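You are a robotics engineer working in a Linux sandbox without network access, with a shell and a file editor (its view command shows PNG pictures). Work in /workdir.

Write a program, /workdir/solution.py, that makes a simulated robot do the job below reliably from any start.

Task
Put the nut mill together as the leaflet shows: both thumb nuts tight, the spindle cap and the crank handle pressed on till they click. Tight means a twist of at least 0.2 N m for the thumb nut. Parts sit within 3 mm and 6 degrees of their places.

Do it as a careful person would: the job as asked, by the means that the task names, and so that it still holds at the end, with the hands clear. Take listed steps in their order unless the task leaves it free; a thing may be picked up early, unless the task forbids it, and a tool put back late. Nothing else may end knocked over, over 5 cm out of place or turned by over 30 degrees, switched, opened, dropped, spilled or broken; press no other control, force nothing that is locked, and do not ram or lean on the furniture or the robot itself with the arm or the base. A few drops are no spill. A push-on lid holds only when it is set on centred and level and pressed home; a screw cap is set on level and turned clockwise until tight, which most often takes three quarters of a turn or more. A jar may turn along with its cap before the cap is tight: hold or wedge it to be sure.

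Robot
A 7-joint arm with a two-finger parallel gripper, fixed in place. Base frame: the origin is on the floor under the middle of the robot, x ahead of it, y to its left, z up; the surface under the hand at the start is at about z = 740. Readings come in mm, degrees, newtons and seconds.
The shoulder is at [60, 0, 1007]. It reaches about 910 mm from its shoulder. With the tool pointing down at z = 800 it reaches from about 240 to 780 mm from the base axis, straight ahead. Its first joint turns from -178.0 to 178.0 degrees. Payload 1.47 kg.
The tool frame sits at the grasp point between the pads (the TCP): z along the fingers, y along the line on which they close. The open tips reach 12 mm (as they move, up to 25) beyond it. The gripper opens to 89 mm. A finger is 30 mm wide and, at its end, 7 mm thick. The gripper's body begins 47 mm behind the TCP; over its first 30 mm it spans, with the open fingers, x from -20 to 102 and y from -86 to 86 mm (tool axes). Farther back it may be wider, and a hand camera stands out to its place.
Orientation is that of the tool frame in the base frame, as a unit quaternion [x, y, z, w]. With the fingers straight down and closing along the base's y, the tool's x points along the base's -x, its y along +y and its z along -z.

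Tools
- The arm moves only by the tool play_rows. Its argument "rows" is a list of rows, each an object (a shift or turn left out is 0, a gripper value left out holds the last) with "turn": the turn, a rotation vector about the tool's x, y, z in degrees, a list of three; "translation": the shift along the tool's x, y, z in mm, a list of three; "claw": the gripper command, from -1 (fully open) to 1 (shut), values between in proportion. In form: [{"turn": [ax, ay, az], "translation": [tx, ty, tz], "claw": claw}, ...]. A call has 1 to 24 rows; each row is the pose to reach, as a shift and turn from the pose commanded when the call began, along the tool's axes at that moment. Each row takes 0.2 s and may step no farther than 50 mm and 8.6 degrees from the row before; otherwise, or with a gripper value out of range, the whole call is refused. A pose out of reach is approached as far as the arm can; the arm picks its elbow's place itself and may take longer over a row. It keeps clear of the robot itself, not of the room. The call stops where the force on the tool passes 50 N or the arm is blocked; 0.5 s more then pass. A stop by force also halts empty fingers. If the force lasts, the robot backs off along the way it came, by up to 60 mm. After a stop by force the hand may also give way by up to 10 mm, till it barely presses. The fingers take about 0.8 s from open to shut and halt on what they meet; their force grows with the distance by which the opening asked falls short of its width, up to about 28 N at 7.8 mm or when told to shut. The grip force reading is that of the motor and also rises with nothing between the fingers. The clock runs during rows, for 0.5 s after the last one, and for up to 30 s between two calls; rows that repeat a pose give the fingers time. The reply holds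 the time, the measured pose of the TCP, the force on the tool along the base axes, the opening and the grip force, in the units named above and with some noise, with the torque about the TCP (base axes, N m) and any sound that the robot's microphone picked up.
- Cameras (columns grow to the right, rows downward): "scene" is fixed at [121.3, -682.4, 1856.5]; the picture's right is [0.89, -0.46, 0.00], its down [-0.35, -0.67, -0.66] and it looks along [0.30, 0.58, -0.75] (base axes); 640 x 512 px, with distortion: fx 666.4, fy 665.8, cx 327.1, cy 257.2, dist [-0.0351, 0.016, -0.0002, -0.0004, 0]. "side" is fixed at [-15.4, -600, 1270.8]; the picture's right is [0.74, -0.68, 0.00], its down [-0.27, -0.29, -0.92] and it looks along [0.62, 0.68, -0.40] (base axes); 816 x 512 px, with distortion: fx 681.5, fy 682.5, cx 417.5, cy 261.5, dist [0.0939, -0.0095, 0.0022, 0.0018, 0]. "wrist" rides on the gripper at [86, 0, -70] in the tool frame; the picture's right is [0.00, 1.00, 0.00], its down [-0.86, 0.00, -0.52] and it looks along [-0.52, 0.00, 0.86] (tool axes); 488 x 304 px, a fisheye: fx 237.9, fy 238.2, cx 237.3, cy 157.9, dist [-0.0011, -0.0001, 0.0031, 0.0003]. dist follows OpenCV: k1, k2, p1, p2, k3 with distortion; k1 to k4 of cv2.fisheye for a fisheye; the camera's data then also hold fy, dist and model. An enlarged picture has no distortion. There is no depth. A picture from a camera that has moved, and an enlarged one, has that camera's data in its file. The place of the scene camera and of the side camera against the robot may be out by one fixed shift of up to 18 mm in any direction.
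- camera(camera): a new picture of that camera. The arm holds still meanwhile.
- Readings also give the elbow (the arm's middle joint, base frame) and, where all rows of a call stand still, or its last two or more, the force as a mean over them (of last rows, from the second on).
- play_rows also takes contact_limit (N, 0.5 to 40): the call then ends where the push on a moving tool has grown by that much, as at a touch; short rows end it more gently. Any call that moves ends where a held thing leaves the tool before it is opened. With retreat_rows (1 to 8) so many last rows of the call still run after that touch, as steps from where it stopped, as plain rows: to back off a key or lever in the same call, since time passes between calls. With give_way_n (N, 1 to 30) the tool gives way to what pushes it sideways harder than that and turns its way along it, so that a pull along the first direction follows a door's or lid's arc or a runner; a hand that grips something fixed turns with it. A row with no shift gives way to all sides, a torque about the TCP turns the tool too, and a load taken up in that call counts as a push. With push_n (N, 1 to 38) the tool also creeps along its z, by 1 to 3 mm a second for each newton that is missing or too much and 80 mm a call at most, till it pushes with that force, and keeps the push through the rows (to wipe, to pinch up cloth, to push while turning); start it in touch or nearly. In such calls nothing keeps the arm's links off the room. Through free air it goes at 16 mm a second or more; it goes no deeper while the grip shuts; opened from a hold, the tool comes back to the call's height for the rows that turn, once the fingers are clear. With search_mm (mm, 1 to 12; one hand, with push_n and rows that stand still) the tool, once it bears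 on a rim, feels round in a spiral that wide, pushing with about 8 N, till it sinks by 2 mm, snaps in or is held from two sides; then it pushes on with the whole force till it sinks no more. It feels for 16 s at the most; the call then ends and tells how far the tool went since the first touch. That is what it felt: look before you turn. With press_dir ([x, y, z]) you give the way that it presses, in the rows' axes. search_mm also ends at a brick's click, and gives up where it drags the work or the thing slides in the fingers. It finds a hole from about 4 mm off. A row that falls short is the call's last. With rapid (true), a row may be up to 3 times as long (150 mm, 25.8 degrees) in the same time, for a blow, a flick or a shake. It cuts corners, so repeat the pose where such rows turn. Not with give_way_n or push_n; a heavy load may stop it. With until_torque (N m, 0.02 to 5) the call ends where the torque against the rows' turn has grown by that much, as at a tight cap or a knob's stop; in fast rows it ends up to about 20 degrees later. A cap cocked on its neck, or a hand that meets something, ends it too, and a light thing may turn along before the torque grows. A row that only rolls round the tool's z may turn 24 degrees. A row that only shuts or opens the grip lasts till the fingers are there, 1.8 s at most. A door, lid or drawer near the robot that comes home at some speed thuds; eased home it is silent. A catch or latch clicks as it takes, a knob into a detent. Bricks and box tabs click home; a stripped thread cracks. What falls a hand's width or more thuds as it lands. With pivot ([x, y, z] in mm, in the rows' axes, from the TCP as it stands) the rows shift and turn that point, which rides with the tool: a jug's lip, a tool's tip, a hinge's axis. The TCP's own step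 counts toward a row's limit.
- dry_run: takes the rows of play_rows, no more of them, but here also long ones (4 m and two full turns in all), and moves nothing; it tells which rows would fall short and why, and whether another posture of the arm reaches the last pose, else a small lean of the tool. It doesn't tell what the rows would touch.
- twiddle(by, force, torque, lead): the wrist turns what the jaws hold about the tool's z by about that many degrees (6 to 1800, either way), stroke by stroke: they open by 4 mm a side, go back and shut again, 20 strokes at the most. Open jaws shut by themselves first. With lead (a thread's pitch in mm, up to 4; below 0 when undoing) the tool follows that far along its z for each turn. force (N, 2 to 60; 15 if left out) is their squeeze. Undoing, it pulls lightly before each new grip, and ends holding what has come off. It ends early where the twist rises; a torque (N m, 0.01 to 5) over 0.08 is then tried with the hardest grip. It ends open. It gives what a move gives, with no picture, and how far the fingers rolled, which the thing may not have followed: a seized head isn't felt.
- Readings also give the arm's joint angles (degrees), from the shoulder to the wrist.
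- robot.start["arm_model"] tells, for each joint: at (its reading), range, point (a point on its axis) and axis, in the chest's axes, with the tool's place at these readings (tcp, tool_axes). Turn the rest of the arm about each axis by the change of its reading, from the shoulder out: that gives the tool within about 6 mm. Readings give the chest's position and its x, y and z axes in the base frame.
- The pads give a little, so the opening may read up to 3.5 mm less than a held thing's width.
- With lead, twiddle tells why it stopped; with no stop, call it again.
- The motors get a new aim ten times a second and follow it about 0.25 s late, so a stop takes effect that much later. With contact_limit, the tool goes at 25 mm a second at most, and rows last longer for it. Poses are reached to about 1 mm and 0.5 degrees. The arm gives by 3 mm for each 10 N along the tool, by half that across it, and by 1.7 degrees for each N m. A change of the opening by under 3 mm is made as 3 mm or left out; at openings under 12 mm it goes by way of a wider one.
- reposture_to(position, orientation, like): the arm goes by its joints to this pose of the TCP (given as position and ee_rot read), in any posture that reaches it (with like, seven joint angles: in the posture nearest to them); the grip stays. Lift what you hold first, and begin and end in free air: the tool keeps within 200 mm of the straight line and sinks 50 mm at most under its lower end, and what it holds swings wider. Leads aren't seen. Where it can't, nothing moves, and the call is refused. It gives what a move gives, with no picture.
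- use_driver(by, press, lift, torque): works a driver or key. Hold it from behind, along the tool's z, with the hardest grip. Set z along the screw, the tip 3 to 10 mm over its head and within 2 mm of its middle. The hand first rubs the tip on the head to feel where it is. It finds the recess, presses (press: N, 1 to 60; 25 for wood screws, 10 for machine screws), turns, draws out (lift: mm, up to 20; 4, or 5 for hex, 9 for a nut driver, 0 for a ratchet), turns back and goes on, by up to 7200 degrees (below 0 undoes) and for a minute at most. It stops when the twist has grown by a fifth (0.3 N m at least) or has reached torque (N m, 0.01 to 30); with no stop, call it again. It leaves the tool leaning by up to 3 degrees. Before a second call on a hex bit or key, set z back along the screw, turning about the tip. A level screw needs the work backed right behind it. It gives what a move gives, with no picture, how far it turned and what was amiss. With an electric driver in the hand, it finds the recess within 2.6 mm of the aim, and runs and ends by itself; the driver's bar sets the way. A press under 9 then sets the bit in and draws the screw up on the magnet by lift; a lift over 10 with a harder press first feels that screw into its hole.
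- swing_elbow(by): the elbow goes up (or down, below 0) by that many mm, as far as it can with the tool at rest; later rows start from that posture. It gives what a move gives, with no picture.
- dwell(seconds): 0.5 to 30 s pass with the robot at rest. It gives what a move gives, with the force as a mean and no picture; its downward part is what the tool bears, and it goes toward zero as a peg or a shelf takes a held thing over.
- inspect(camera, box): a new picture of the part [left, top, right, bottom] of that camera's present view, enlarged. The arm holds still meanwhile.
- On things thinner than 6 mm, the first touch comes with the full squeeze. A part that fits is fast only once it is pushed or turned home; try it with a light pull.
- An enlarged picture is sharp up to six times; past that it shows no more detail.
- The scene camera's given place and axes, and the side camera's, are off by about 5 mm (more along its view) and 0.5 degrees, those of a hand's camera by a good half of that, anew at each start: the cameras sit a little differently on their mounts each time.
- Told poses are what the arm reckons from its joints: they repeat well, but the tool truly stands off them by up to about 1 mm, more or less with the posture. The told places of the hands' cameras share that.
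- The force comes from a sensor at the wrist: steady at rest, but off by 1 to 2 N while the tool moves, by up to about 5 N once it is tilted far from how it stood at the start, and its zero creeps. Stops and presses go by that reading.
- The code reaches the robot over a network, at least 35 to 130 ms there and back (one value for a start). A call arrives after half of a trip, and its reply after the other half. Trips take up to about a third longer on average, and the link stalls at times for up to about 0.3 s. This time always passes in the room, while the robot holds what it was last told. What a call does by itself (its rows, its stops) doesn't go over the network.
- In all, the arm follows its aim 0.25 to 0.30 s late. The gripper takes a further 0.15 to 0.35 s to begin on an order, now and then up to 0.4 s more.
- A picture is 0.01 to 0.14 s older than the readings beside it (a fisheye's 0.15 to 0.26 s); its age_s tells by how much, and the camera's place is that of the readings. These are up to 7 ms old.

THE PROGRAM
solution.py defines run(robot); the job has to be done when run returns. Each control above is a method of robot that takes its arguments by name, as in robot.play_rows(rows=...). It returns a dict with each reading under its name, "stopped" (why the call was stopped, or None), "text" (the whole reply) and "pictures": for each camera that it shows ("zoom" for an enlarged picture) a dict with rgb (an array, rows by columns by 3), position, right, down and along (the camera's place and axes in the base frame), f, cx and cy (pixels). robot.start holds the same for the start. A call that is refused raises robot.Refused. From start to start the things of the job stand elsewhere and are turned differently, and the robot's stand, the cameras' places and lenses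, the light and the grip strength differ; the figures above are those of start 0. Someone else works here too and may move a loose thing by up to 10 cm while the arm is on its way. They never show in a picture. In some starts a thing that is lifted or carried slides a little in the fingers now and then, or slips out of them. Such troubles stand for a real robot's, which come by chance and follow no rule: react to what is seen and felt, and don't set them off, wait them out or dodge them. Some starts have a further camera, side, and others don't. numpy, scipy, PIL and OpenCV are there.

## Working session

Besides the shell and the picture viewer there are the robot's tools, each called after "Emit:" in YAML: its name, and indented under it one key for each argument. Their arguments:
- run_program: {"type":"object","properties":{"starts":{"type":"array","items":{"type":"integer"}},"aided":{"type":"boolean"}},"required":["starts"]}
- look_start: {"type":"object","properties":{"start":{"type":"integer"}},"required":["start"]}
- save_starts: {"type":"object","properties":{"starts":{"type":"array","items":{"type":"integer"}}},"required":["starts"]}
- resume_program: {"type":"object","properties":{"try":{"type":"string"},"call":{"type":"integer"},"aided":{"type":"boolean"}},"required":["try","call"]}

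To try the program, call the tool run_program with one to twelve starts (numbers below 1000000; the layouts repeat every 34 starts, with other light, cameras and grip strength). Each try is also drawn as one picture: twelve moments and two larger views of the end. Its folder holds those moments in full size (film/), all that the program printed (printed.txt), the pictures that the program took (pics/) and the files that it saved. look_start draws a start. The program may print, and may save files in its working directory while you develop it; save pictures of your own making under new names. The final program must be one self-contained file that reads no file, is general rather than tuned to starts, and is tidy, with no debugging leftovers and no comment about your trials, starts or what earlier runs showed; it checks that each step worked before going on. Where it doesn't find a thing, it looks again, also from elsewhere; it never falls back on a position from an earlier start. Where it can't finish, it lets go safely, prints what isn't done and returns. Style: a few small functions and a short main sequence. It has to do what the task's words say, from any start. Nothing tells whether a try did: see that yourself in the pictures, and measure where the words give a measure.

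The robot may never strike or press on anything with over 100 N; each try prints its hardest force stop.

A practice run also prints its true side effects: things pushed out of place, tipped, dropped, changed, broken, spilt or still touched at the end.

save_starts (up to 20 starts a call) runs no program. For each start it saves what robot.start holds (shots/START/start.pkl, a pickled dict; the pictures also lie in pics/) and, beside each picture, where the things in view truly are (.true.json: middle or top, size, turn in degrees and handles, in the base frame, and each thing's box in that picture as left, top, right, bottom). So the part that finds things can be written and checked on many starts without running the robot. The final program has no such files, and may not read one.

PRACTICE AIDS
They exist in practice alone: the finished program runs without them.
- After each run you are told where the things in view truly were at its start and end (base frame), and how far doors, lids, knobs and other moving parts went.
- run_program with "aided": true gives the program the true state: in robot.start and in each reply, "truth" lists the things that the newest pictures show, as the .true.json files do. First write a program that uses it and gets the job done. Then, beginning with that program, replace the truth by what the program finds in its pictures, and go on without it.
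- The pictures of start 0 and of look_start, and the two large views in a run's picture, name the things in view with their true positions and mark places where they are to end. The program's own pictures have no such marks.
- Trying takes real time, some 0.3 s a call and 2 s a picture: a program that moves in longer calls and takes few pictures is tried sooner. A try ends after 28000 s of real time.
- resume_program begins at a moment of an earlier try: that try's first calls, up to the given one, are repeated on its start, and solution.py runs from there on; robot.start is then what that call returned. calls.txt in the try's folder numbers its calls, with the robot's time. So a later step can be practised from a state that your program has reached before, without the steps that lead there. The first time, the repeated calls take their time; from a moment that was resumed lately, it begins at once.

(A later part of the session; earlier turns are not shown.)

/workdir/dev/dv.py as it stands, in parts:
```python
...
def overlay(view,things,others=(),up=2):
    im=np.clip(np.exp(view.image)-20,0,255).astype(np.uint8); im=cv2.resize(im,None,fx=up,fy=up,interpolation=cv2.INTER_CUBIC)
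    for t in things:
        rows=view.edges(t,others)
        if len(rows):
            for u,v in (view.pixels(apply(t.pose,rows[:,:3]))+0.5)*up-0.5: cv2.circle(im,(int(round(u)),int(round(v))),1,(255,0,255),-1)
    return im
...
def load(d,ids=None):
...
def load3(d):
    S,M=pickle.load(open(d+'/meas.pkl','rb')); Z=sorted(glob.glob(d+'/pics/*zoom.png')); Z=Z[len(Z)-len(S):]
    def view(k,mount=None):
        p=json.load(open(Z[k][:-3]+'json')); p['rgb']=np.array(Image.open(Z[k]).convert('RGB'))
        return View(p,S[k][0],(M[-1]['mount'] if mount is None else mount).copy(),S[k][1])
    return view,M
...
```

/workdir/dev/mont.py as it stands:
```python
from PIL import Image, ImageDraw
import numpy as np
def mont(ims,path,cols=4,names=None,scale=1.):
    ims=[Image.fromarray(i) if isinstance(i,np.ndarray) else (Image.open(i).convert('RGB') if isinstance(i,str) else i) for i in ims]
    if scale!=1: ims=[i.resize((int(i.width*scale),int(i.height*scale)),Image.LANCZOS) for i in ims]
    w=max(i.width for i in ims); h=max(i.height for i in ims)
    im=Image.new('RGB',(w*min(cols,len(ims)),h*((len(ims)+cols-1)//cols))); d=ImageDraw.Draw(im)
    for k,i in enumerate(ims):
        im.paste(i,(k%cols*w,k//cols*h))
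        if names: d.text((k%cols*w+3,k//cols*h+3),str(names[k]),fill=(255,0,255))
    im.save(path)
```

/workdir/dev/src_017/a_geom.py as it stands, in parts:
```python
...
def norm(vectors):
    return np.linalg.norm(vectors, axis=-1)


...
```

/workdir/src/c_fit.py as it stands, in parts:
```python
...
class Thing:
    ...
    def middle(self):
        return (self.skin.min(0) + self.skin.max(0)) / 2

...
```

Emit:
run_program:
  starts: [0,1,3,4,6,9]
  aided: true

```text
start 0: the program ran to its end; ended at 722 s after 418 calls; force stops 0; side effects: none; picture: runs/021_start0/film.png
truly, at the start (base frame, mm): nut mill base middle [516.0, 129.0, 825.0], turned -91.0 degrees; meal cup middle [450.0, 320.0, 764.0], turned -72.0 degrees; mill deck middle [675.0, 301.0, 750.0], turned -90.0 degrees; burr ring middle [389.0, 82.0, 754.0], turned -139.0 degrees; burr spindle middle [718.0, 194.0, 813.0], turned -88.0 degrees; feed auger middle [547.0, -166.0, 756.0], turned -84.0 degrees; copper hopper middle [736.0, -177.0, 766.0], turned -127.0 degrees; spacer sleeve middle [658.0, -84.0, 777.0], turned -66.0 degrees; spacer sleeve middle [726.0, -26.0, 777.0], turned -116.0 degrees; mill bridge middle [673.0, 80.0, 744.0], turned -85.0 degrees; blue thrust collar middle [452.0, -71.0, 746.0], turned 178.0 degrees; red setting ring middle [602.0, -61.0, 745.0], turned 143.0 degrees; mill crank middle [530.0, -25.0, 756.0], turned 83.0 degrees; thumb nut middle [424.0, -23.0, 747.0], turned 171.0 degrees; thumb nut middle [385.0, 150.0, 747.0], turned 12.0 degrees; spindle cap middle [673.0, -25.0, 749.0], turned 26.0 degrees
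truly, at the end (base frame, mm): nut mill base middle [516.0, 129.0, 825.0], turned -91.0 degrees; meal cup middle [505.0, 129.0, 776.0], turned -91.0 degrees; mill deck middle [517.0, 128.0, 816.0], turned -91.0 degrees; burr ring middle [517.0, 129.0, 826.0], turned -126.0 degrees; burr spindle middle [517.0, 128.0, 874.0], turned 1.0 degrees; feed auger middle [547.0, -166.0, 756.0], turned -84.0 degrees; copper hopper middle [736.0, -177.0, 766.0], turned -127.0 degrees; spacer sleeve middle [658.0, -84.0, 777.0], turned -66.0 degrees; spacer sleeve middle [726.0, -26.0, 777.0], turned -116.0 degrees; mill bridge middle [673.0, 80.0, 744.0], turned -85.0 degrees; blue thrust collar middle [452.0, -71.0, 746.0], turned 178.0 degrees; red setting ring middle [602.0, -62.0, 745.0], turned 142.0 degrees; mill crank middle [530.0, -25.0, 756.0], turned 83.0 degrees; thumb nut middle [424.0, -23.0, 747.0], turned 171.0 degrees; thumb nut middle [385.0, 150.0, 747.0], turned 12.0 degrees; spindle cap middle [597.0, -128.0, 749.0], turned 6.0 degrees
DONE

start 1: the program ran to its end; ended at 488 s after 298 calls; force stops 0; side effects: none; picture: runs/021_start1/film.png
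truly, at the start (base frame, mm): nut mill base middle [438.0, 68.0, 825.0], turned 107.0 degrees; meal cup middle [648.0, 264.0, 764.0], turned -82.0 degrees; mill deck middle [785.0, 252.0, 750.0], turned -83.0 degrees; burr ring middle [619.0, -122.0, 754.0], turned 4.0 degrees; burr spindle middle [819.0, 133.0, 813.0], turned -87.0 degrees; feed auger middle [501.0, -212.0, 756.0], turned -140.0 degrees; copper hopper middle [751.0, -184.0, 766.0], turned -86.0 degrees; spacer sleeve middle [826.0, 28.0, 777.0], turned -99.0 degrees; spacer sleeve middle [751.0, -116.0, 777.0], turned -84.0 degrees; mill bridge middle [738.0, 19.0, 744.0], turned 93.0 degrees; blue thrust collar middle [684.0, -87.0, 746.0], turned -73.0 degrees; red setting ring middle [592.0, -197.0, 745.0], turned -143.0 degrees; mill crank middle [494.0, -79.0, 756.0], turned -61.0 degrees; thumb nut middle [513.0, 229.0, 747.0], turned 50.0 degrees; thumb nut middle [563.0, 79.0, 747.0], turned -73.0 degrees; spindle cap middle [565.0, -17.0, 749.0], turned 170.0 degrees
truly, at the end (base frame, mm): nut mill base middle [438.0, 68.0, 825.0], turned 107.0 degrees; meal cup middle [648.0, 264.0, 764.0], turned -82.0 degrees; mill deck middle [785.0, 252.0, 750.0], turned -83.0 degrees; burr ring middle [619.0, -122.0, 754.0], turned 4.0 degrees; burr spindle middle [819.0, 133.0, 813.0], turned -87.0 degrees; feed auger middle [501.0, -212.0, 756.0], turned -140.0 degrees; copper hopper middle [842.0, -190.0, 766.0], turned -88.0 degrees; spacer sleeve middle [826.0, 28.0, 777.0], turned -99.0 degrees; spacer sleeve middle [751.0, -116.0, 777.0], turned -84.0 degrees; mill bridge middle [738.0, 19.0, 744.0], turned 93.0 degrees; blue thrust collar middle [684.0, -87.0, 746.0], turned -73.0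 degrees; red setting ring middle [592.0, -197.0, 745.0], turned -143.0 degrees; mill crank middle [728.0, 116.0, 749.0], turned -8.0 degrees; thumb nut middle [525.0, -148.0, 747.0], turned 147.0 degrees; thumb nut middle [563.0, 79.0, 747.0], turned -73.0 degrees; spindle cap middle [509.0, -84.0, 749.0], turned -167.0 degrees
DONE

start 3: the program ran to its end; ended at 625 s after 365 calls; force stops 0; side effects: none; picture: runs/021_start3/film.png
truly, at the start (base frame, mm): nut mill base middle [530.0, 110.0, 825.0], turned -90.0 degrees; meal cup middle [437.0, 267.0, 764.0], turned -2.0 degrees; mill deck middle [669.0, 300.0, 750.0], turned -92.0 degrees; burr ring middle [598.0, -164.0, 754.0], turned -146.0 degrees; burr spindle middle [726.0, 189.0, 813.0], turned -87.0 degrees; feed auger middle [613.0, -106.0, 756.0], turned 172.0 degrees; copper hopper middle [706.0, -184.0, 766.0], turned 20.0 degrees; spacer sleeve middle [722.0, 105.0, 777.0], turned -89.0 degrees; spacer sleeve middle [607.0, -60.0, 777.0], turned -95.0 degrees; mill bridge middle [372.0, -39.0, 744.0], turned -93.0 degrees; blue thrust collar middle [547.0, -51.0, 746.0], turned -154.0 degrees; red setting ring middle [669.0, 90.0, 745.0], turned -141.0 degrees; mill crank middle [467.0, -38.0, 756.0], turned -44.0 degrees; thumb nut middle [340.0, 73.0, 747.0], turned -170.0 degrees; thumb nut middle [628.0, 167.0, 747.0], turned -3.0 degrees; spindle cap middle [417.0, 118.0, 749.0], turned -139.0 degrees
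truly, at the end (base frame, mm): nut mill base middle [530.0, 110.0, 825.0], turned -90.0 degrees; meal cup middle [519.0, 110.0, 776.0], turned -90.0 degrees; mill deck middle [530.0, 110.0, 816.0], turned -90.0 degrees; burr ring middle [531.0, 111.0, 826.0], turned -70.0 degrees; burr spindle middle [531.0, 110.0, 874.0], turned 35.0 degrees; feed auger middle [613.0, -106.0, 756.0], turned 172.0 degrees; copper hopper middle [706.0, -184.0, 766.0], turned 20.0 degrees; spacer sleeve middle [722.0, 105.0, 777.0], turned -89.0 degrees; spacer sleeve middle [668.0, -4.0, 777.0], turned -107.0 degrees; mill bridge middle [372.0, -39.0, 744.0], turned -93.0 degrees; blue thrust collar middle [547.0, -51.0, 746.0], turned -154.0 degrees; red setting ring middle [669.0, 90.0, 745.0], turned -141.0 degrees; mill crank middle [467.0, -38.0, 756.0], turned -44.0 degrees; thumb nut middle [340.0, 73.0, 747.0], turned -170.0 degrees; thumb nut middle [628.0, 167.0, 747.0], turned -3.0 degrees; spindle cap middle [417.0, 118.0, 749.0], turned -139.0 degrees
the burr ring has moved; looking again
DONE

start 4: the program ran to its end; ended at 354 s after 222 calls; force stops 0; side effects: none; picture: runs/021_start4/film.png
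truly, at the start (base frame, mm): nut mill base middle [530.0, 60.0, 825.0], turned -90.0 degrees; meal cup middle [345.0, 183.0, 764.0], turned -33.0 degrees; mill deck middle [664.0, 256.0, 750.0], turned -100.0 degrees; burr ring middle [374.0, -23.0, 754.0], turned 45.0 degrees; burr spindle middle [715.0, 89.0, 813.0], turned -90.0 degrees; feed auger middle [677.0, -121.0, 756.0], turned 55.0 degrees; copper hopper middle [731.0, -224.0, 766.0], turned -127.0 degrees; spacer sleeve middle [692.0, -33.0, 777.0], turned -78.0 degrees; spacer sleeve middle [736.0, -121.0, 777.0], turned -71.0 degrees; mill bridge middle [651.0, 73.0, 744.0], turned -93.0 degrees; blue thrust collar middle [449.0, -212.0, 746.0], turned 92.0 degrees; red setting ring middle [291.0, -185.0, 745.0], turned -60.0 degrees; mill crank middle [614.0, -178.0, 756.0], turned -1.0 degrees; thumb nut middle [500.0, 250.0, 747.0], turned -51.0 degrees; thumb nut middle [565.0, -46.0, 747.0], turned 149.0 degrees; spindle cap middle [491.0, -243.0, 749.0], turned -22.0 degrees
truly, at the end (base frame, mm): nut mill base middle [530.0, 60.0, 825.0], turned -90.0 degrees; meal cup middle [342.0, 196.0, 764.0], turned -36.0 degrees; mill deck middle [664.0, 256.0, 750.0], turned -100.0 degrees; burr ring middle [407.0, 54.0, 754.0], turned -13.0 degrees; burr spindle middle [715.0, 89.0, 813.0], turned -90.0 degrees; feed auger middle [677.0, -121.0, 756.0], turned 55.0 degrees; copper hopper middle [357.0, 92.0, 773.0], turned 102.0 degrees; spacer sleeve middle [692.0, -33.0, 777.0], turned -78.0 degrees; spacer sleeve middle [736.0, -121.0, 777.0], turned -71.0 degrees; mill bridge middle [651.0, 73.0, 744.0], turned -93.0 degrees; blue thrust collar middle [449.0, -212.0, 746.0], turned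 92.0 degrees; red setting ring middle [291.0, -185.0, 745.0], turned -60.0 degrees; mill crank middle [614.0, -178.0, 756.0], turned -1.0 degrees; thumb nut middle [500.0, 250.0, 747.0], turned -51.0 degrees; thumb nut middle [565.0, -46.0, 747.0], turned 149.0 degrees; spindle cap middle [491.0, -243.0, 749.0], turned -22.0 degrees
DONE

start 6: the program ran to its end; ended at 537 s after 334 calls; force stops 0; side effects: none; picture: runs/021_start6/film.png
truly, at the start (base frame, mm): nut mill base middle [593.0, 10.0, 825.0], turned -97.0 degrees; meal cup middle [575.0, 258.0, 764.0], turned -91.0 degrees; mill deck middle [738.0, 246.0, 750.0], turned -98.0 degrees; burr ring middle [700.0, -121.0, 754.0], turned 103.0 degrees; burr spindle middle [668.0, 135.0, 813.0], turned -127.0 degrees; feed auger middle [619.0, -107.0, 756.0], turned -162.0 degrees; copper hopper middle [784.0, -219.0, 766.0], turned -150.0 degrees; spacer sleeve middle [779.0, -6.0, 777.0], turned -72.0 degrees; spacer sleeve middle [696.0, -34.0, 777.0], turned -73.0 degrees; mill bridge middle [758.0, 98.0, 744.0], turned -71.0 degrees; blue thrust collar middle [461.0, 149.0, 746.0], turned -179.0 degrees; red setting ring middle [491.0, -207.0, 745.0], turned -174.0 degrees; mill crank middle [470.0, 5.0, 756.0], turned -57.0 degrees; thumb nut middle [390.0, 110.0, 747.0], turned 11.0 degrees; thumb nut middle [571.0, 125.0, 747.0], turned 152.0 degrees; spindle cap middle [587.0, -190.0, 749.0], turned -35.0 degrees
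truly, at the end (base frame, mm): nut mill base middle [593.0, 10.0, 825.0], turned -97.0 degrees; meal cup middle [582.0, 12.0, 776.0], turned -97.0 degrees; mill deck middle [594.0, 11.0, 816.0], turned -97.0 degrees; burr ring middle [594.0, 12.0, 826.0], turned 95.0 degrees; burr spindle middle [595.0, 11.0, 874.0], turned 27.0 degrees; feed auger middle [619.0, -107.0, 756.0], turned -162.0 degrees; copper hopper middle [784.0, -219.0, 766.0], turned -150.0 degrees; spacer sleeve middle [779.0, -6.0, 777.0], turned -72.0 degrees; spacer sleeve middle [696.0, -34.0, 777.0], turned -73.0 degrees; mill bridge middle [758.0, 98.0, 744.0], turned -71.0 degrees; blue thrust collar middle [461.0, 149.0, 746.0], turned -179.0 degrees; red setting ring middle [491.0, -207.0, 745.0], turned -174.0 degrees; mill crank middle [470.0, 5.0, 756.0], turned -57.0 degrees; thumb nut middle [390.0, 110.0, 747.0], turned 11.0 degrees; thumb nut middle [571.0, 125.0, 747.0], turned 152.0 degrees; spindle cap middle [459.0, -103.0, 749.0], turned -164.0 degrees
DONE

start 9: the program ran to its end; ended at 716 s after 385 calls; force stops 0; side effects: none; picture: runs/021_start9/film.png
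truly, at the start (base frame, mm): nut mill base middle [577.0, 153.0, 825.0], turned -89.0 degrees; meal cup middle [575.0, 365.0, 764.0], turned -85.0 degrees; mill deck middle [723.0, 357.0, 750.0], turned -93.0 degrees; burr ring middle [541.0, 270.0, 754.0], turned -109.0 degrees; burr spindle middle [764.0, 222.0, 813.0], turned -94.0 degrees; feed auger middle [458.0, 57.0, 756.0], turned -109.0 degrees; copper hopper middle [578.0, -32.0, 766.0], turned 116.0 degrees; spacer sleeve middle [778.0, 121.0, 777.0], turned -74.0 degrees; spacer sleeve middle [690.0, -50.0, 777.0], turned -57.0 degrees; mill bridge middle [725.0, 99.0, 744.0], turned -84.0 degrees; blue thrust collar middle [665.0, 45.0, 746.0], turned 60.0 degrees; red setting ring middle [673.0, -130.0, 745.0], turned -37.0 degrees; mill crank middle [439.0, 129.0, 756.0], turned -31.0 degrees; thumb nut middle [477.0, 297.0, 747.0], turned -60.0 degrees; thumb nut middle [695.0, 207.0, 747.0], turned 37.0 degrees; spindle cap middle [385.0, 60.0, 749.0], turned -19.0 degrees
truly, at the end (base frame, mm): nut mill base middle [577.0, 153.0, 825.0], turned -89.0 degrees; meal cup middle [575.0, 365.0, 764.0], turned -85.0 degrees; mill deck middle [723.0, 357.0, 750.0], turned -93.0 degrees; burr ring middle [457.0, 190.0, 754.0], turned -41.0 degrees; burr spindle middle [764.0, 222.0, 813.0], turned -94.0 degrees; feed auger middle [513.0, 32.0, 756.0], turned -166.0 degrees; copper hopper middle [588.0, -23.0, 766.0], turned -78.0 degrees; spacer sleeve middle [778.0, 121.0, 777.0], turned -74.0 degrees; spacer sleeve middle [664.0, -61.0, 777.0], turned 56.0 degrees; mill bridge middle [725.0, 99.0, 744.0], turned -84.0 degrees; blue thrust collar middle [665.0, 45.0, 746.0], turned 60.0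 degrees; red setting ring middle [673.0, -130.0, 745.0], turned -37.0 degrees; mill crank middle [439.0, 129.0, 756.0], turned -31.0 degrees; thumb nut middle [477.0, 297.0, 747.0], turned -60.0 degrees; thumb nut middle [695.0, 207.0, 747.0], turned 37.0 degrees; spindle cap middle [385.0, 60.0, 749.0], turned -19.0 degrees
DONE
```

```bash
cd /workdir; for n in 0 1 3 4 6 9; do echo == $n; grep -E "LAY|FOUND|STOOD|MISHAP|END|RELAID|regrip|FAILED" runs/021_start$n/log.txt | cut -c1-170; done
```

```text
== 0
[78] LAY burr ring TRUE [-198.9   48.5   -4. ] tilt 90 yaw -59.0
[96] FOUND burr ring True [568.5  327.49 762.  ] TRUE [-198.9   48.5   -4. ] tilt 90 yaw -59.0
[96] regrip burr ring 8.80 [ 28.45 656.14 774.09  90.55  55.  ] [ 25.33 612.42 770.91 124.67 -35.  ]
[117] STOOD burr ring [-126.82   45.21   -0.  ] TRUE [-127.8   45.8    0. ] tilt 0 yaw -19.0
[135] LAY cap TRUE [126.6  81.2  -2. ] tilt 90 yaw 61.0
[153] FOUND cap True [596.5   2.  751. ] TRUE [126.6  81.2  -2. ] tilt 90 yaw 61.0
[174] RELAID TRUE [272.7 131.8  -2. ] tilt 90 yaw -89.0
[174] regrip cap 6.67 [-12.75 660.29 766.68 -77.25   0.  ] [-13.62 662.63 766.68 -16.38   0.  ]
[194] regrip cap 13.82 [-13.26 649.08 768.1  -16.74  55.  ] [-10.67 601.99 763.13 115.67 -35.  ]
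[215] STOOD cap [256.71  82.44  -0.  ] TRUE [255.5  85.5   0. ] tilt 0 yaw 97.0
[233] LAY handle 
[251] FOUND handle True [591.     6.49 753.83] 
[266] MISHAP the part has slipped out of the fingers 
[375] LAY spindle True TRUE [-123.2  -47.2  -12. ] tilt 95 yaw -20.0
[418] END TRUE [ 1.  1. 68.] tilt 0 yaw 92.0
== 1
[66] MISHAP the hopper has moved TRUE [-364.8 -310.9    0. ] tilt 0 yaw 165.0
[87] LAY crank TRUE [ -25.  -261.7   -4. ] tilt 90 yaw -115.0
[199] MISHAP the crank cannot be found TRUE [ -25.  -261.7   -4. ] tilt 90 yaw -115.0
[220] LAY nut TRUE [-231.5  -25.4   -4. ] tilt 90 yaw -15.0
[238] FOUND nut True [ 531.99 -146.01  753.4 ] TRUE [-231.5  -25.4   -4. ] tilt 90 yaw -15.0
[240] regrip nut 4.40 [-14.85 567.37 770.57  16.85 -35.  ] [-15.8  527.33 763.68   0.8   55.  ]
[261] STOOD nut [-232.26  -15.87   -0.  ] TRUE [-232.  -20.    0.] tilt 180 yaw 40.0
[279] LAY cap TRUE [-166.1  -23.5    0. ] tilt 180 yaw 86.0
[297] FOUND cap False [510.  -83.5 749. ] TRUE [-166.1  -23.5    0. ] tilt 180 yaw 86.0
[298] STOOD cap [-166.53  -21.92   -0.  ] TRUE [-166.1  -23.5    0. ] tilt 180 yaw 86.0
== 3
[60] NOLAY handle
[78] LAY sleeve TRUE [ 94. 164.  -3.] tilt 90 yaw 29.0
[96] FOUND sleeve True [694.92  15.46 749.4 ] TRUE [ 94. 164.  -3.] tilt 90 yaw 29.0
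[96] regrip sleeve 2.18 [   1.28  695.07  766.7  -152.28    0.  ] [ -0.35 664.   766.7   -0.65   0.  ]
[116] regrip sleeve 9.38 [ -0.33 640.37 769.84  -0.67  45.  ] [  1.41 668.2  800.62  88.59 -45.  ]
[139] STOOD sleeve [114.   137.23  -0.  ] TRUE [114. 138.   0.] tilt 180 yaw -17.0
[203] MISHAP the burr ring has moved False hand at [280.57  66.64  77.3 ] TRUE [259. 121.   0.] tilt 0 yaw -56.0
[269] LAY spindle True TRUE [169.  57. -15.] tilt 94 yaw -111.0
[365] END TRUE [ 0.  1. 68.] tilt 0 yaw 125.0
== 4
[75] MISHAP the part has slipped out of the fingers TRUE [   6. -123.    0.] tilt 0 yaw 77.0
[98] LAY hopper TRUE [ -32. -173.  -24.] tilt 72 yaw -168.0
[219] MISHAP the hopper cannot be found TRUE [ -32. -173.  -24.] tilt 72 yaw -168.0
[222] NOLAY red ring
[222] NOLAY collar
== 6
[79] LAY cap TRUE [ 128.5 -119.2    0. ] tilt 180 yaw -67.0
[97] FOUND cap False [ 458.5 -103.   749. ] TRUE [ 128.5 -119.2    0. ] tilt 180 yaw -67.0
[98] STOOD cap [ 130.07 -120.43   -0.  ] TRUE [ 128.5 -119.2    0. ] tilt 180 yaw -67.0
[116] LAY handle 
[134] FOUND handle True [ 626.63 -169.99  753.83] 
[134] regrip handle 4.52 [-15.5  636.82 768.03  18.5   55.  ] [-13.59 672.79 775.09  58.59 -32.3 ]
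[157] STOOD handle [171.47  71.72  -0.  ] 
[160] MISHAP the crank is not at its place TRUE [  -5.1 -142.5    0. ] tilt 0 yaw 40.0
[289] LAY spindle True TRUE [-107.9  -89.8  -15. ] tilt 94 yaw -101.0
[334] END TRUE [-1.2  1.9 68. ] tilt 0 yaw 124.0
== 9
[79] LAY sleeve TRUE [ -20.1 -118.7   -3. ] tilt 90 yaw 149.0
[97] FOUND sleeve True [458.91 171.54 749.4 ] TRUE [ -20.1 -118.7   -3. ] tilt 90 yaw 149.0
[118] RELAID TRUE [231.8  43.   -3. ] tilt 90 yaw -121.0
[120] regrip sleeve 3.89 [ -6.94 628.69 759.33 -23.06   0.  ] [ -3.41 673.27 759.33 -26.59   0.  ]
[140] regrip sleeve 6.36 [ -1.75 683.42 770.69  61.75 -35.  ] [  -3.37  670.67  799.05 -101.63   55.  ]
[164] STOOD sleeve [215.36  81.14  -0.  ] TRUE [215.5  83.3   0. ] tilt 180 yaw 145.0
[182] LAY burr ring TRUE [ -45.1 -119.2   -9. ] tilt 90 yaw 149.0
[200] FOUND burr ring True [456.38 196.05 762.  ] TRUE [ -45.1 -119.2   -9. ] tilt 90 yaw 149.0
[200] regrip burr ring 3.12 [  23.23  496.71  777.32 -142.23    0.  ] [ 22.85 494.86 777.32   8.15   0.  ]
[220] regrip burr ring 5.52 [ 24.8  492.75 774.09 -83.8   55.  ] [ 24.22 496.56 770.91  80.78 -35.  ]
[244] STOOD burr ring [ -41.55 -120.77   -0.  ] TRUE [ -39.1 -119.3    0. ] tilt 180 yaw 48.0
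[262] LAY auger TRUE [120.8 -69.1   0. ] tilt 90 yaw -155.0
[280] FOUND auger True [510.48  32.01 749.5 ] TRUE [120.8 -69.1   0. ] tilt 90 yaw -155.0
[282] regrip auger 3.50 [  3.56 511.   766.31 112.44  -0.  ] [  2.32 504.69 766.31 -36.32  -0.  ]
[302] regrip auger 5.32 [   1.47  499.3   770.69 -125.47  -35.  ] [  2.48 494.11 765.19  27.52  55.  ]
[326] STOOD auger [119.75 -68.61  -0.  ] TRUE [119.9 -66.1   0. ] tilt 180 yaw -77.0
[344] LAY hopper TRUE [ 103.6 -139.8  -18. ] tilt 72 yaw -28.0
[362] FOUND hopper True [441.97  42.72 777.59] TRUE [ 103.6 -139.8  -18. ] tilt 72 yaw -28.0
[364] regrip hopper 3.98 [  4.23 463.72 783.31 -34.23 -35.  ] [ -1.57 584.05 795.46   1.57  40.3 ]
[385] STOOD hopper [169.55   6.21  -0.  ] TRUE [176.2   7.9   0. ] tilt 0 yaw 11.0
```

```bash
cd /workdir; for d in runs/01[1-9]_start* runs/02*; do if [ -f $d/log.txt ]; then awk -v d=$d '/=== step/{s=$4} /grasped/{g++} /MISHAP|FAILED/{print d, "step",s, "grasp",g, substr($0,1,170)}' $d/log.txt; fi; done | grep -v "^runs/020"
```

```text
runs/014_start0 step 1 grasp 1 [96] MISHAP the deck has moved False TRUE [-175.2   67.     0. ] tilt 0 yaw 4.0
runs/014_start4 step 0 grasp  [66] MISHAP the cup has moved False TRUE [-217.1 -199.8    0. ] tilt 0 yaw 56.0
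runs/015_start2 step 8 grasp 9 [304] MISHAP the bridge is not seen in the fingers True hand at [-57.05   0.61 270.3 ] TRUE [-24.1   1.2 144. ] tilt 56 yaw -180.0
runs/015_start2 step 8 grasp 9 [304] FAILED the bridge is not seen in the fingers
runs/015_start6 step 2 grasp 2 [124] MISHAP the burr ring has moved False hand at [120.22 119.97  77.6 ] TRUE [145.5  70.3   0. ] tilt 0 yaw -161.0
runs/015_start6 step 5 grasp 6 [234] MISHAP the part has slipped out of the fingers False hand at [ 32.03 106.9  284.4 ] TRUE [ 32.4 105.7   0. ] tilt 0 yaw 25.0
runs/015_start6 step 8 grasp 10 [345] MISHAP the part has slipped out of the fingers False hand at [-104.93  153.6    85.8 ] TRUE [-107.6  154.     0. ] tilt 0 yaw 28.0
runs/017_start11 step 1 grasp 2 [103] MISHAP the part has slipped out of the fingers False hand at [ 218.28 -117.74  128.4 ] TRUE [ 218.3 -114.8    0. ] tilt 0 yaw 35.0
runs/017_start12 step 1 grasp 3 [123] MISHAP the part has slipped out of the fingers False hand at [112.37 146.02 184.8 ] TRUE [110.5 146.    0. ] tilt 0 yaw -108.0
runs/017_start12 step 8 grasp 10 [342] MISHAP the bridge has moved False hand at [122.5  -97.81  58.8 ] TRUE [126.3 -12.6   0. ] tilt 0 yaw -99.0
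runs/017_start13 step 4 grasp 4 [183] MISHAP the auger has moved False hand at [  91.38 -136.58   82.  ] TRUE [ 140.  -120.1    0. ] tilt 0 yaw -33.0
runs/017_start15 step 11 grasp 13 [416] MISHAP the part has slipped out of the fingers False hand at [-42.42 -89.81 268.8 ] TRUE [ -53.7 -152.1    0. ] tilt 180 yaw -10.0
runs/017_start15 step 11 grasp 13 [440] MISHAP the collar has moved False hand at [ -52.85 -152.12   27.3 ] TRUE [ -53.7 -152.1    0. ] tilt 180 yaw -10.0
runs/017_start15 step 11 grasp 13 [464] MISHAP the collar has moved False hand at [ -53.35 -151.92   27.5 ] TRUE [ -53.7 -152.1    0. ] tilt 180 yaw -10.0
runs/017_start15 step 11 grasp 13 [488] MISHAP the collar has moved False hand at [ -53.46 -152.62   27.8 ] TRUE [ -53.7 -152.1    0. ] tilt 180 yaw -10.0
runs/017_start15 step 11 grasp 13 [512] MISHAP the collar has moved False hand at [ -52.95 -151.92   27.3 ] TRUE [ -53.7 -152.1    0. ] tilt 180 yaw -10.0
runs/017_start15 step 11 grasp 13 [536] MISHAP the collar has moved False hand at [ -53.45 -152.32   27.6 ] TRUE [ -53.7 -152.1    0. ] tilt 180 yaw -10.0
runs/017_start15 step 11 grasp 13 [560] MISHAP the collar has moved False hand at [ -53.45 -152.12   27.6 ] TRUE [ -53.7 -152.1    0. ] tilt 180 yaw -10.0
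runs/017_start15 step 11 grasp 13 [584] MISHAP the collar has moved False hand at [ -53.15 -152.12   27.5 ] TRUE [ -53.7 -152.1    0. ] tilt 180 yaw -10.0
runs/017_start15 step 11 grasp 13 [599] FAILED the collar could not be fitted
runs/017_start2 step 13 grasp 15 [501] MISHAP the part has slipped out of the fingers False hand at [ -76.25 -240.48  143.6 ] TRUE [ -86.7 -255.6    0. ] tilt 0 yaw 84.0
runs/017_start3 step 14 grasp 14 [482] MISHAP the cap has moved False hand at [  -8.86 -115.64   68.8 ] TRUE [  18. -198.    0.] tilt 0 yaw -40.0
runs/017_start7 step 8 grasp 8 [309] MISHAP the bridge has moved False hand at [-22.55 121.49  58.8 ] TRUE [ 43.5 106.2   0. ] tilt 0 yaw -4.0
runs/017_start8 step 11 grasp 13 [423] MISHAP the part has slipped out of the fingers False hand at [ 71.33  21.78 267.8 ] TRUE [91.5 55.8  0. ] tilt 180 yaw 143.0
runs/017_start8 step 14 grasp 17 [626] MISHAP the cap does not go in True hand at [  9.17  -9.61 225.3 ] TRUE [  3.1  -2.5 192. ] tilt 35 yaw 64.0
runs/019_start0 step 3 grasp 4 [171] MISHAP the spindle is not at its place False hand at [-118.    -95.13  284.9 ] TRUE [-126.4  -90.2  -12. ] tilt 95 yaw 40.0
runs/019_start0 step 3 grasp 4 [281] FAILED the spindle cannot be found
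runs/019_start1 step 3 grasp 5 [180] FAILED the arm does not get there
runs/019_start4 step 0 grasp 1 [76] MISHAP the part has slipped out of the fingers False hand at [ -1.28 -48.45 150.1 ] TRUE [ 1. -4. 12.] tilt 0 yaw 0.0
runs/019_start4 step 0 grasp 2 [155] MISHAP the cup does not go in True hand at [  0.57 -50.01 137.2 ] TRUE [ 2.8 -4.  75. ] tilt 0 yaw 1.0
runs/019_start4 step 1 grasp 4 [211] MISHAP the part has slipped out of the fingers False hand at [-194.25  135.57  210.1 ] TRUE [-196.  133.    0.] tilt 0 yaw -10.0
runs/019_start4 step 3 grasp 7 [305] MISHAP the spindle is not at its place False hand at [ -61.09 -156.4   285.1 ] TRUE [ -55. -152.  -12.] tilt 95 yaw -81.0
runs/019_start4 step 3 grasp 7 [325] MISHAP the spindle is not at its place False hand at [ -61.26 -151.8   285.5 ] TRUE [ -55. -152.  -12.] tilt 95 yaw -81.0
runs/019_start4 step 3 grasp 7 [394] MISHAP the spindle is not at its place False hand at [ -61.66 -153.    285.1 ] TRUE [ -55. -152.  -12.] tilt 95 yaw -81.0
runs/019_start4 step 3 grasp 7 [462] MISHAP the spindle is not at its place False hand at [ -58.99 -156.12  285.  ] TRUE [ -55. -152.  -12.] tilt 95 yaw -81.0
runs/019_start4 step 3 grasp 7 [530] MISHAP the spindle is not at its place False hand at [ -61.96 -153.    285.4 ] TRUE [ -55. -152.  -12.] tilt 95 yaw -81.0
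runs/019_start4 step 3 grasp 7 [598] MISHAP the spindle is not at its place False hand at [ -58.29 -156.33  285.2 ] TRUE [ -55. -152.  -12.] tilt 95 yaw -81.0
runs/019_start4 step 3 grasp 7 [618] MISHAP the spindle is not at its place False hand at [ -62.65 -151.09  284.8 ] TRUE [ -55. -152.  -12.] tilt 95 yaw -81.0
runs/019_start4 step 3 grasp 7 [638] MISHAP the spindle is not at its place False hand at [ -62.55 -151.29  284.6 ] TRUE [ -55. -152.  -12.] tilt 95 yaw -81.0
runs/019_start4 step 3 grasp 7 [653] FAILED the spindle could not be fitted
runs/019_start6 step 3 grasp 4 [168] MISHAP the spindle is not at its place False hand at [-267.42   19.19  286.3 ] TRUE [-267.6   21.5  -13. ] tilt 95 yaw 175.0
runs/019_start6 step 3 grasp 4 [186] MISHAP the spindle is not at its place False hand at [-625.86 -134.74  287.3 ] TRUE [-267.6   21.5  -13. ] tilt 95 yaw 175.0
runs/019_start6 step 3 grasp 4 [206] MISHAP the spindle is not at its place False hand at [-263.17   19.83  285.  ] TRUE [-267.6   21.5  -13. ] tilt 95 yaw 175.0
runs/019_start6 step 3 grasp 4 [224] MISHAP the spindle is not at its place False hand at [-626.42 -138.01  284.8 ] TRUE [-267.6   21.5  -13. ] tilt 95 yaw 175.0
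runs/019_start6 step 3 grasp 4 [244] MISHAP the spindle is not at its place False hand at [-263.27   20.83  285.1 ] TRUE [-267.6   21.5  -13. ] tilt 95 yaw 175.0
runs/019_start6 step 3 grasp 4 [262] MISHAP the spindle is not at its place False hand at [-625.16 -136.57  285.1 ] TRUE [-267.6   21.5  -13. ] tilt 95 yaw 175.0
runs/019_start6 step 3 grasp 4 [282] MISHAP the spindle is not at its place False hand at [-263.29   20.02  284.7 ] TRUE [-267.6   21.5  -13. ] tilt 95 yaw 175.0
runs/019_start6 step 3 grasp 4 [300] MISHAP the spindle is not at its place False hand at [-625.84 -136.85  284.7 ] TRUE [-267.6   21.5  -13. ] tilt 95 yaw 175.0
runs/019_start6 step 3 grasp 4 [315] FAILED the spindle could not be fitted
runs/021_start0 step  grasp 8 [266] MISHAP the part has slipped out of the fingers 
runs/021_start1 step  grasp  [66] MISHAP the hopper has moved TRUE [-364.8 -310.9    0. ] tilt 0 yaw 165.0
runs/021_start1 step  grasp 1 [199] MISHAP the crank cannot be found TRUE [ -25.  -261.7   -4. ] tilt 90 yaw -115.0
runs/021_start3 step 2 grasp 5 [203] MISHAP the burr ring has moved False hand at [280.57  66.64  77.3 ] TRUE [259. 121.   0.] tilt 0 yaw -56.0
runs/021_start4 step  grasp 1 [75] MISHAP the part has slipped out of the fingers TRUE [   6. -123.    0.] tilt 0 yaw 77.0
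runs/021_start4 step  grasp 2 [219] MISHAP the hopper cannot be found TRUE [ -32. -173.  -24.] tilt 72 yaw -168.0
runs/021_start6 step  grasp 3 [160] MISHAP the crank is not at its place TRUE [  -5.1 -142.5    0. ] tilt 0 yaw 40.0
```

```bash
cd /workdir; sed -n '/LAY crank/,/MISHAP/p' runs/021_start1/log.txt | cut -c1-220; sed -n '/LAY hopper/,/MISHAP/p' runs/021_start4/log.txt | cut -c1-220; grep -B3 "crank is not" runs/021_start6/log.txt | cut -c1-200;  sed -n '/LAY spindle/,/END/p' runs/021_start3/log.txt | cut -c1-200; cat dev/lay_data.py
```

```text
[87] LAY crank TRUE [ -25.  -261.7   -4. ] tilt 90 yaw -115.0
[100] find None | 0.32 0.00 [730. 129.] up | 0.28 0.05 [ 825. -231.] -149 | 0.27 0.00 [737. 130.] -107 | 0.27 0.04 [ 821. -232.] -133
[148] find crank | 0.48 0.00 [731. 118.] -98 | 0.48 0.00 [731. 118.] -98 | 0.47 0.00 [731. 118.] -97 | 0.26 0.00 [738. 132.] -106
[152] find None | 0.36 0.00 [730. 117.] -98 | 0.36 0.00 [730. 117.] -98 | 0.35 0.00 [730. 117.] -98 | 0.16 0.00 [733. 133.] -109
[198] find None | 0.29 0.00 [736. 118.] -99 | 0.28 0.00 [728. 130.] up | 0.26 0.00 [735. 132.] -105 | 0.24 0.00 [737. 128.] -109
[199] MISHAP the crank cannot be found TRUE [ -25.  -261.7   -4. ] tilt 90 yaw -115.0
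[98] LAY hopper TRUE [ -32. -173.  -24.] tilt 72 yaw -168.0
[111] find hopper | 0.46 0.17 [357.  88.] -160 | 0.46 0.17 [357.  88.] -160 | 0.45 0.18 [357.  87.] -158 | 0.24 0.21 [352. 102.] -160
[115] find None | 0.19 0.11 [357.  88.] -158 | 0.19 0.11 [357.  88.] -158 | 0.18 0.11 [357.  88.] -158 | 0.11 0.05 [386.  61.] -112
[164] find hopper | 0.36 0.19 [356.  88.] -158 | 0.28 0.13 [355.  90.] -153 | 0.25 0.13 [354.  94.] -156 | 0.22 0.00 [353. 108.] -73
[168] find None | 0.19 0.10 [357.  88.] -158 | 0.18 0.00 [354. 106.] -71 | 0.14 0.12 [353.  97.] -155 | 0.13 0.03 [345. 112.] 58
[214] find hopper | 0.47 0.10 [357.  88.] -158 | 0.47 0.10 [357.  88.] -159 | 0.46 0.10 [357.  88.] -158 | 0.32 0.09 [358.  84.] -160
[218] find None | 0.19 0.10 [357.  88.] -158 | 0.19 0.10 [357.  88.] -158 | 0.19 0.11 [357.  88.] -158 | 0.15 0.09 [358.  86.] -158
[219] MISHAP the hopper cannot be found TRUE [ -32. -173.  -24.] tilt 72 yaw -168.0
[154] UNTWIST [-1.9, 45.2, -4.6, 44.4, -22.7, 110.5, -55.1]
[157] STOOD handle [171.47  71.72  -0.  ] 
[159]    see crank 0.13 0.31 d [  2.18 -11.16  -1.27] turn [-0.   -0.    4.88] err [-9.9 -3.5 -0. ] t0
[160] MISHAP the crank is not at its place TRUE [  -5.1 -142.5    0. ] tilt 0 yaw 40.0
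[269] LAY spindle True TRUE [169.  57. -15.] tilt 94 yaw -111.0
[282] find spindle | 0.58 0.00 [683. 486.] -89 | 0.50 0.00 [588. -57.] -120 | 0.50 0.00 [588. -57.] -120 | 0.49 0.00 [678. 473.] 83
[286] find None | 0.16 0.00 [682. 488.] -89 | 0.15 0.00 [676. 476.] 86 | 0.10 0.00 [671. 488.] -92 | 0.01 0.02 [623. 485.] up
[335] find spindle | 0.52 0.00 [590. -59.] -118 | 0.52 0.00 [590. -59.] -118 | 0.52 0.00 [590. -59.] -118 | 0.34 0.00 [581. -61.] -113
[339] find spindle | 0.42 0.00 [590. -59.] -119 | 0.42 0.00 [590. -59.] -119 | 0.42 0.00 [590. -59.] -119 | 0.26 0.00 [576. -63.] 59
[339] plan spindle 12.57 [ -6.57 586.03 768.01  67.57  55.  ] [ 11.42 560.08 881.49 -10.99 -39.5 ]
[341]    see spindle 0.46 0.45 d [ 0.38 -0.59  0.54] turn [0.82 0.   0.06] err [1.5 1.3 4.6] t94
[343]    see spindle 0.60 0.56 d [ 0.04 -0.2   0.06] turn [-0.98  0.   -0.08] err [2.4 0.8 4.6] t94
[346]       feel False left [ 1.16  0.2  -0.01] f [ 1.8   1.65 -1.78] 22.00
[347]    see spindle 0.65 0.73 d [ 0.01 -0.38  0.02] turn [-0.88  0.   -0.07] err [3.1 0.6 4.6] t94
[348]    grasped 10.00 [ 1.81  1.63 -1.78]
[351]    see spindle 0.39 0.50 d [0.31 0.15 0.42] turn [ 0.04 -0.03  0.01] err [ 0.2  0.5 -0.6] t0
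[351]    see spindle 0.44 0.44 d [1.25 0.42 1.55] turn [ 0.13 -0.03  0.03] err [ 0.2  0.2 -2. ] t0
[352]    see base 0.73 0.80 d [ 0.53  0.47 -0.44] turn [ 0.    0.   -0.19] err [1.1 0.3 0. ] t0
[354]    see base 0.61 0.75 d [ 0.19  0.11 -0.15] turn [ 0.  -0.   0.2] err [1.3 0.2 0. ] t0
[355]    see spindle 0.42 0.45 d [-0.33  0.4  -0.38] turn [ 0.17 -0.01  0.02] err [-0.4 -0.9 -0.8] t0
[355]    see spindle 0.36 0.55 d [-1.36 -0.1  -1.66] turn [-0.02  0.01 -0.01] err [-0.4 -0.4  0.8] t0
[358]       feel False left [0.26 0.74 0.09] f [ 0.98 -2.63 -0.33] 10.00
[360]       feel False left [-0.04  0.54  0.09] f [ 1.06 -2.54 -0.36] 10.00
[362]       feel False left [0.26 0.24 0.39] f [ 0.86 -2.41  0.68] 10.00
[362]    lowered to -1.09
[365] END TRUE [ 0.  1. 68.] tilt 0 yaw 125.0
from dv import *
import re,os
def cases(d):
    n=int(re.search(r'start(\d+)',d).group(1)); L=open(d+'/log.txt').read().split('\n')
    s=pickle.load(open(f'/workdir/shots/{n}/start.pkl','rb')); told=inv(read_pose(s))@camera_pose(s['pictures']['wrist'])
    nums=lambda t:[float(x) for x in re.findall(r'-?\d+\.?\d*',t)]
    m=nums(next(l for l in L if '] mount' in l).split('mount')[1]); mount=frame(m[:3],m[3:])
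    Z=sorted(glob.glob(d+'/pics/*zoom.png'))
    def view(f):
        p=json.load(open(f[:-3]+'json')); p['rgb']=np.array(Image.open(f).convert('RGB')); return View(p,camera_pose(p)@inv(told),mount,31)
    return n,L,Z,view,nums
def dataset(d):
    n,L,Z,view,nums=cases(d); call=lambda f:int(os.path.basename(f)[:3]); T=truth(n); mill=next(t for t in T if t.kind=='base')
    for l in L[:22]:
        if '] leaflet' in l: v=nums(l); T.append(Thing('leaflet',flat(*v[2:5],v[5])))
        if 'find handle' in l: v=nums(l); T.append(Thing('handle',flat(v[4],v[5],TABLE)))
    for t in list(T):
        if t.kind=='spindle': T.append(Thing('stand',above(t.pose,-7)))
    area=ConvexHull(np.concatenate([t.skin[:,:2] for t in T if t.kind!='leaflet'])); T0=list(T); out=[]
    import itertools; G=[list(g) for k,g in itertools.groupby(Z,lambda f:405<json.load(open(f[:-3]+'json'))['f']<413) if k]; G=[g for g in G if len(g)>=8]; first=G.pop(0)
    for l in L:
        m=re.match(r'\[(\d+)\] (LAY|STOOD) (burr ring|red ring|\w+)',l)
        if not m: continue
        c,what,kind=int(m[1]),m[2],m[3]; tr=nums(l.split('TRUE')[1]) if 'TRUE' in l else None
        if what=='LAY':
            names=[t for t in T if t.kind==kind]
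            if kind in('nut','sleeve'):
                v=nums(next(x for x in L if 'find '+kind in x)); names.sort(key=lambda t:norm(t.place[:2]-v[-3:-1]))
            if names: T.remove(names[0])
            fs=G.pop(0)[:8]
            out.append(dict(kind=kind,files=fs,known=list(T),xy=tr and apply(mill.pose,tr[:3])[:2],tilt=tr and tr[3]))
        elif not tr or tr[3] in(0,180): T.append(Thing(kind,flat(*apply(mill.pose,(tr or nums(l)[1:])[:3])[:2],TABLE)))
    return view,first,T0,area,out
```

```bash
cd /workdir; ls runs/021_start1/pics | grep png | awk -F_ '$1>=147 && $1<=153'; ls runs/021_start4/pics | grep png | awk -F_ '$1>=110 && $1<=116'; cat > dev/t_x.py <<'E'
from dv import *
ims=[]
for d,idx in (('runs/021_start1',1),('runs/021_start4',1)):
    view,M=load3(d); F=pickle.load(open(d+'/finds.pkl','rb'))
    for f in F: print(d,f[0],f[1],len(f[4]),f[5] is not None)
E
python3 dev/t_x.py
```

```text
148_zoom.png
149_zoom.png
151_zoom.png
152_zoom.png
116_scene.png
runs/021_start1 50 crank 32 False
runs/021_start1 84 crank 32 False
runs/021_start1 114 crank 32 False
runs/021_start1 128 nut 44 True
runs/021_start1 147 cap 44 True
runs/021_start4 54 hopper 44 False
runs/021_start4 88 hopper 44 False
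runs/021_start4 120 hopper 44 False
```

```bash
cd /workdir; cat > dev/t_x.py <<'E'
from dv import *
ims=[]
for d,idx,xy in (('runs/021_start1',1,(731,118)),('runs/021_start4',0,(357,88))):
    view,M=load3(d); F=pickle.load(open(d+'/finds.pkl','rb'))
    n,kind,known,_,cands,_=F[idx]
    V=[view(n-2),view(n-1)]
    T=[Thing(kind,p) for p in cands]; T=[t for t in T if t.lying]
    t=min(T,key=lambda t:norm(t.middle[:2]-xy)); print(t.pose)
    for v in V: ims.append(overlay(v,[t],up=1))
mont(ims,'/tmp/a.png',cols=2)
E
python3 dev/t_x.py
```

```text
[[  0.99   0.05  -0.14 698.63]
 [ -0.14  -0.01  -0.99 137.29]
 [ -0.05   1.     0.   750.5 ]
 [  0.     0.     0.     1.  ]]
[[ -0.24   0.37  -0.9  383.08]
 [ -0.1   -0.93  -0.36 102.64]
 [ -0.97   0.     0.25 765.2 ]
 [  0.     0.     0.     1.  ]]
```

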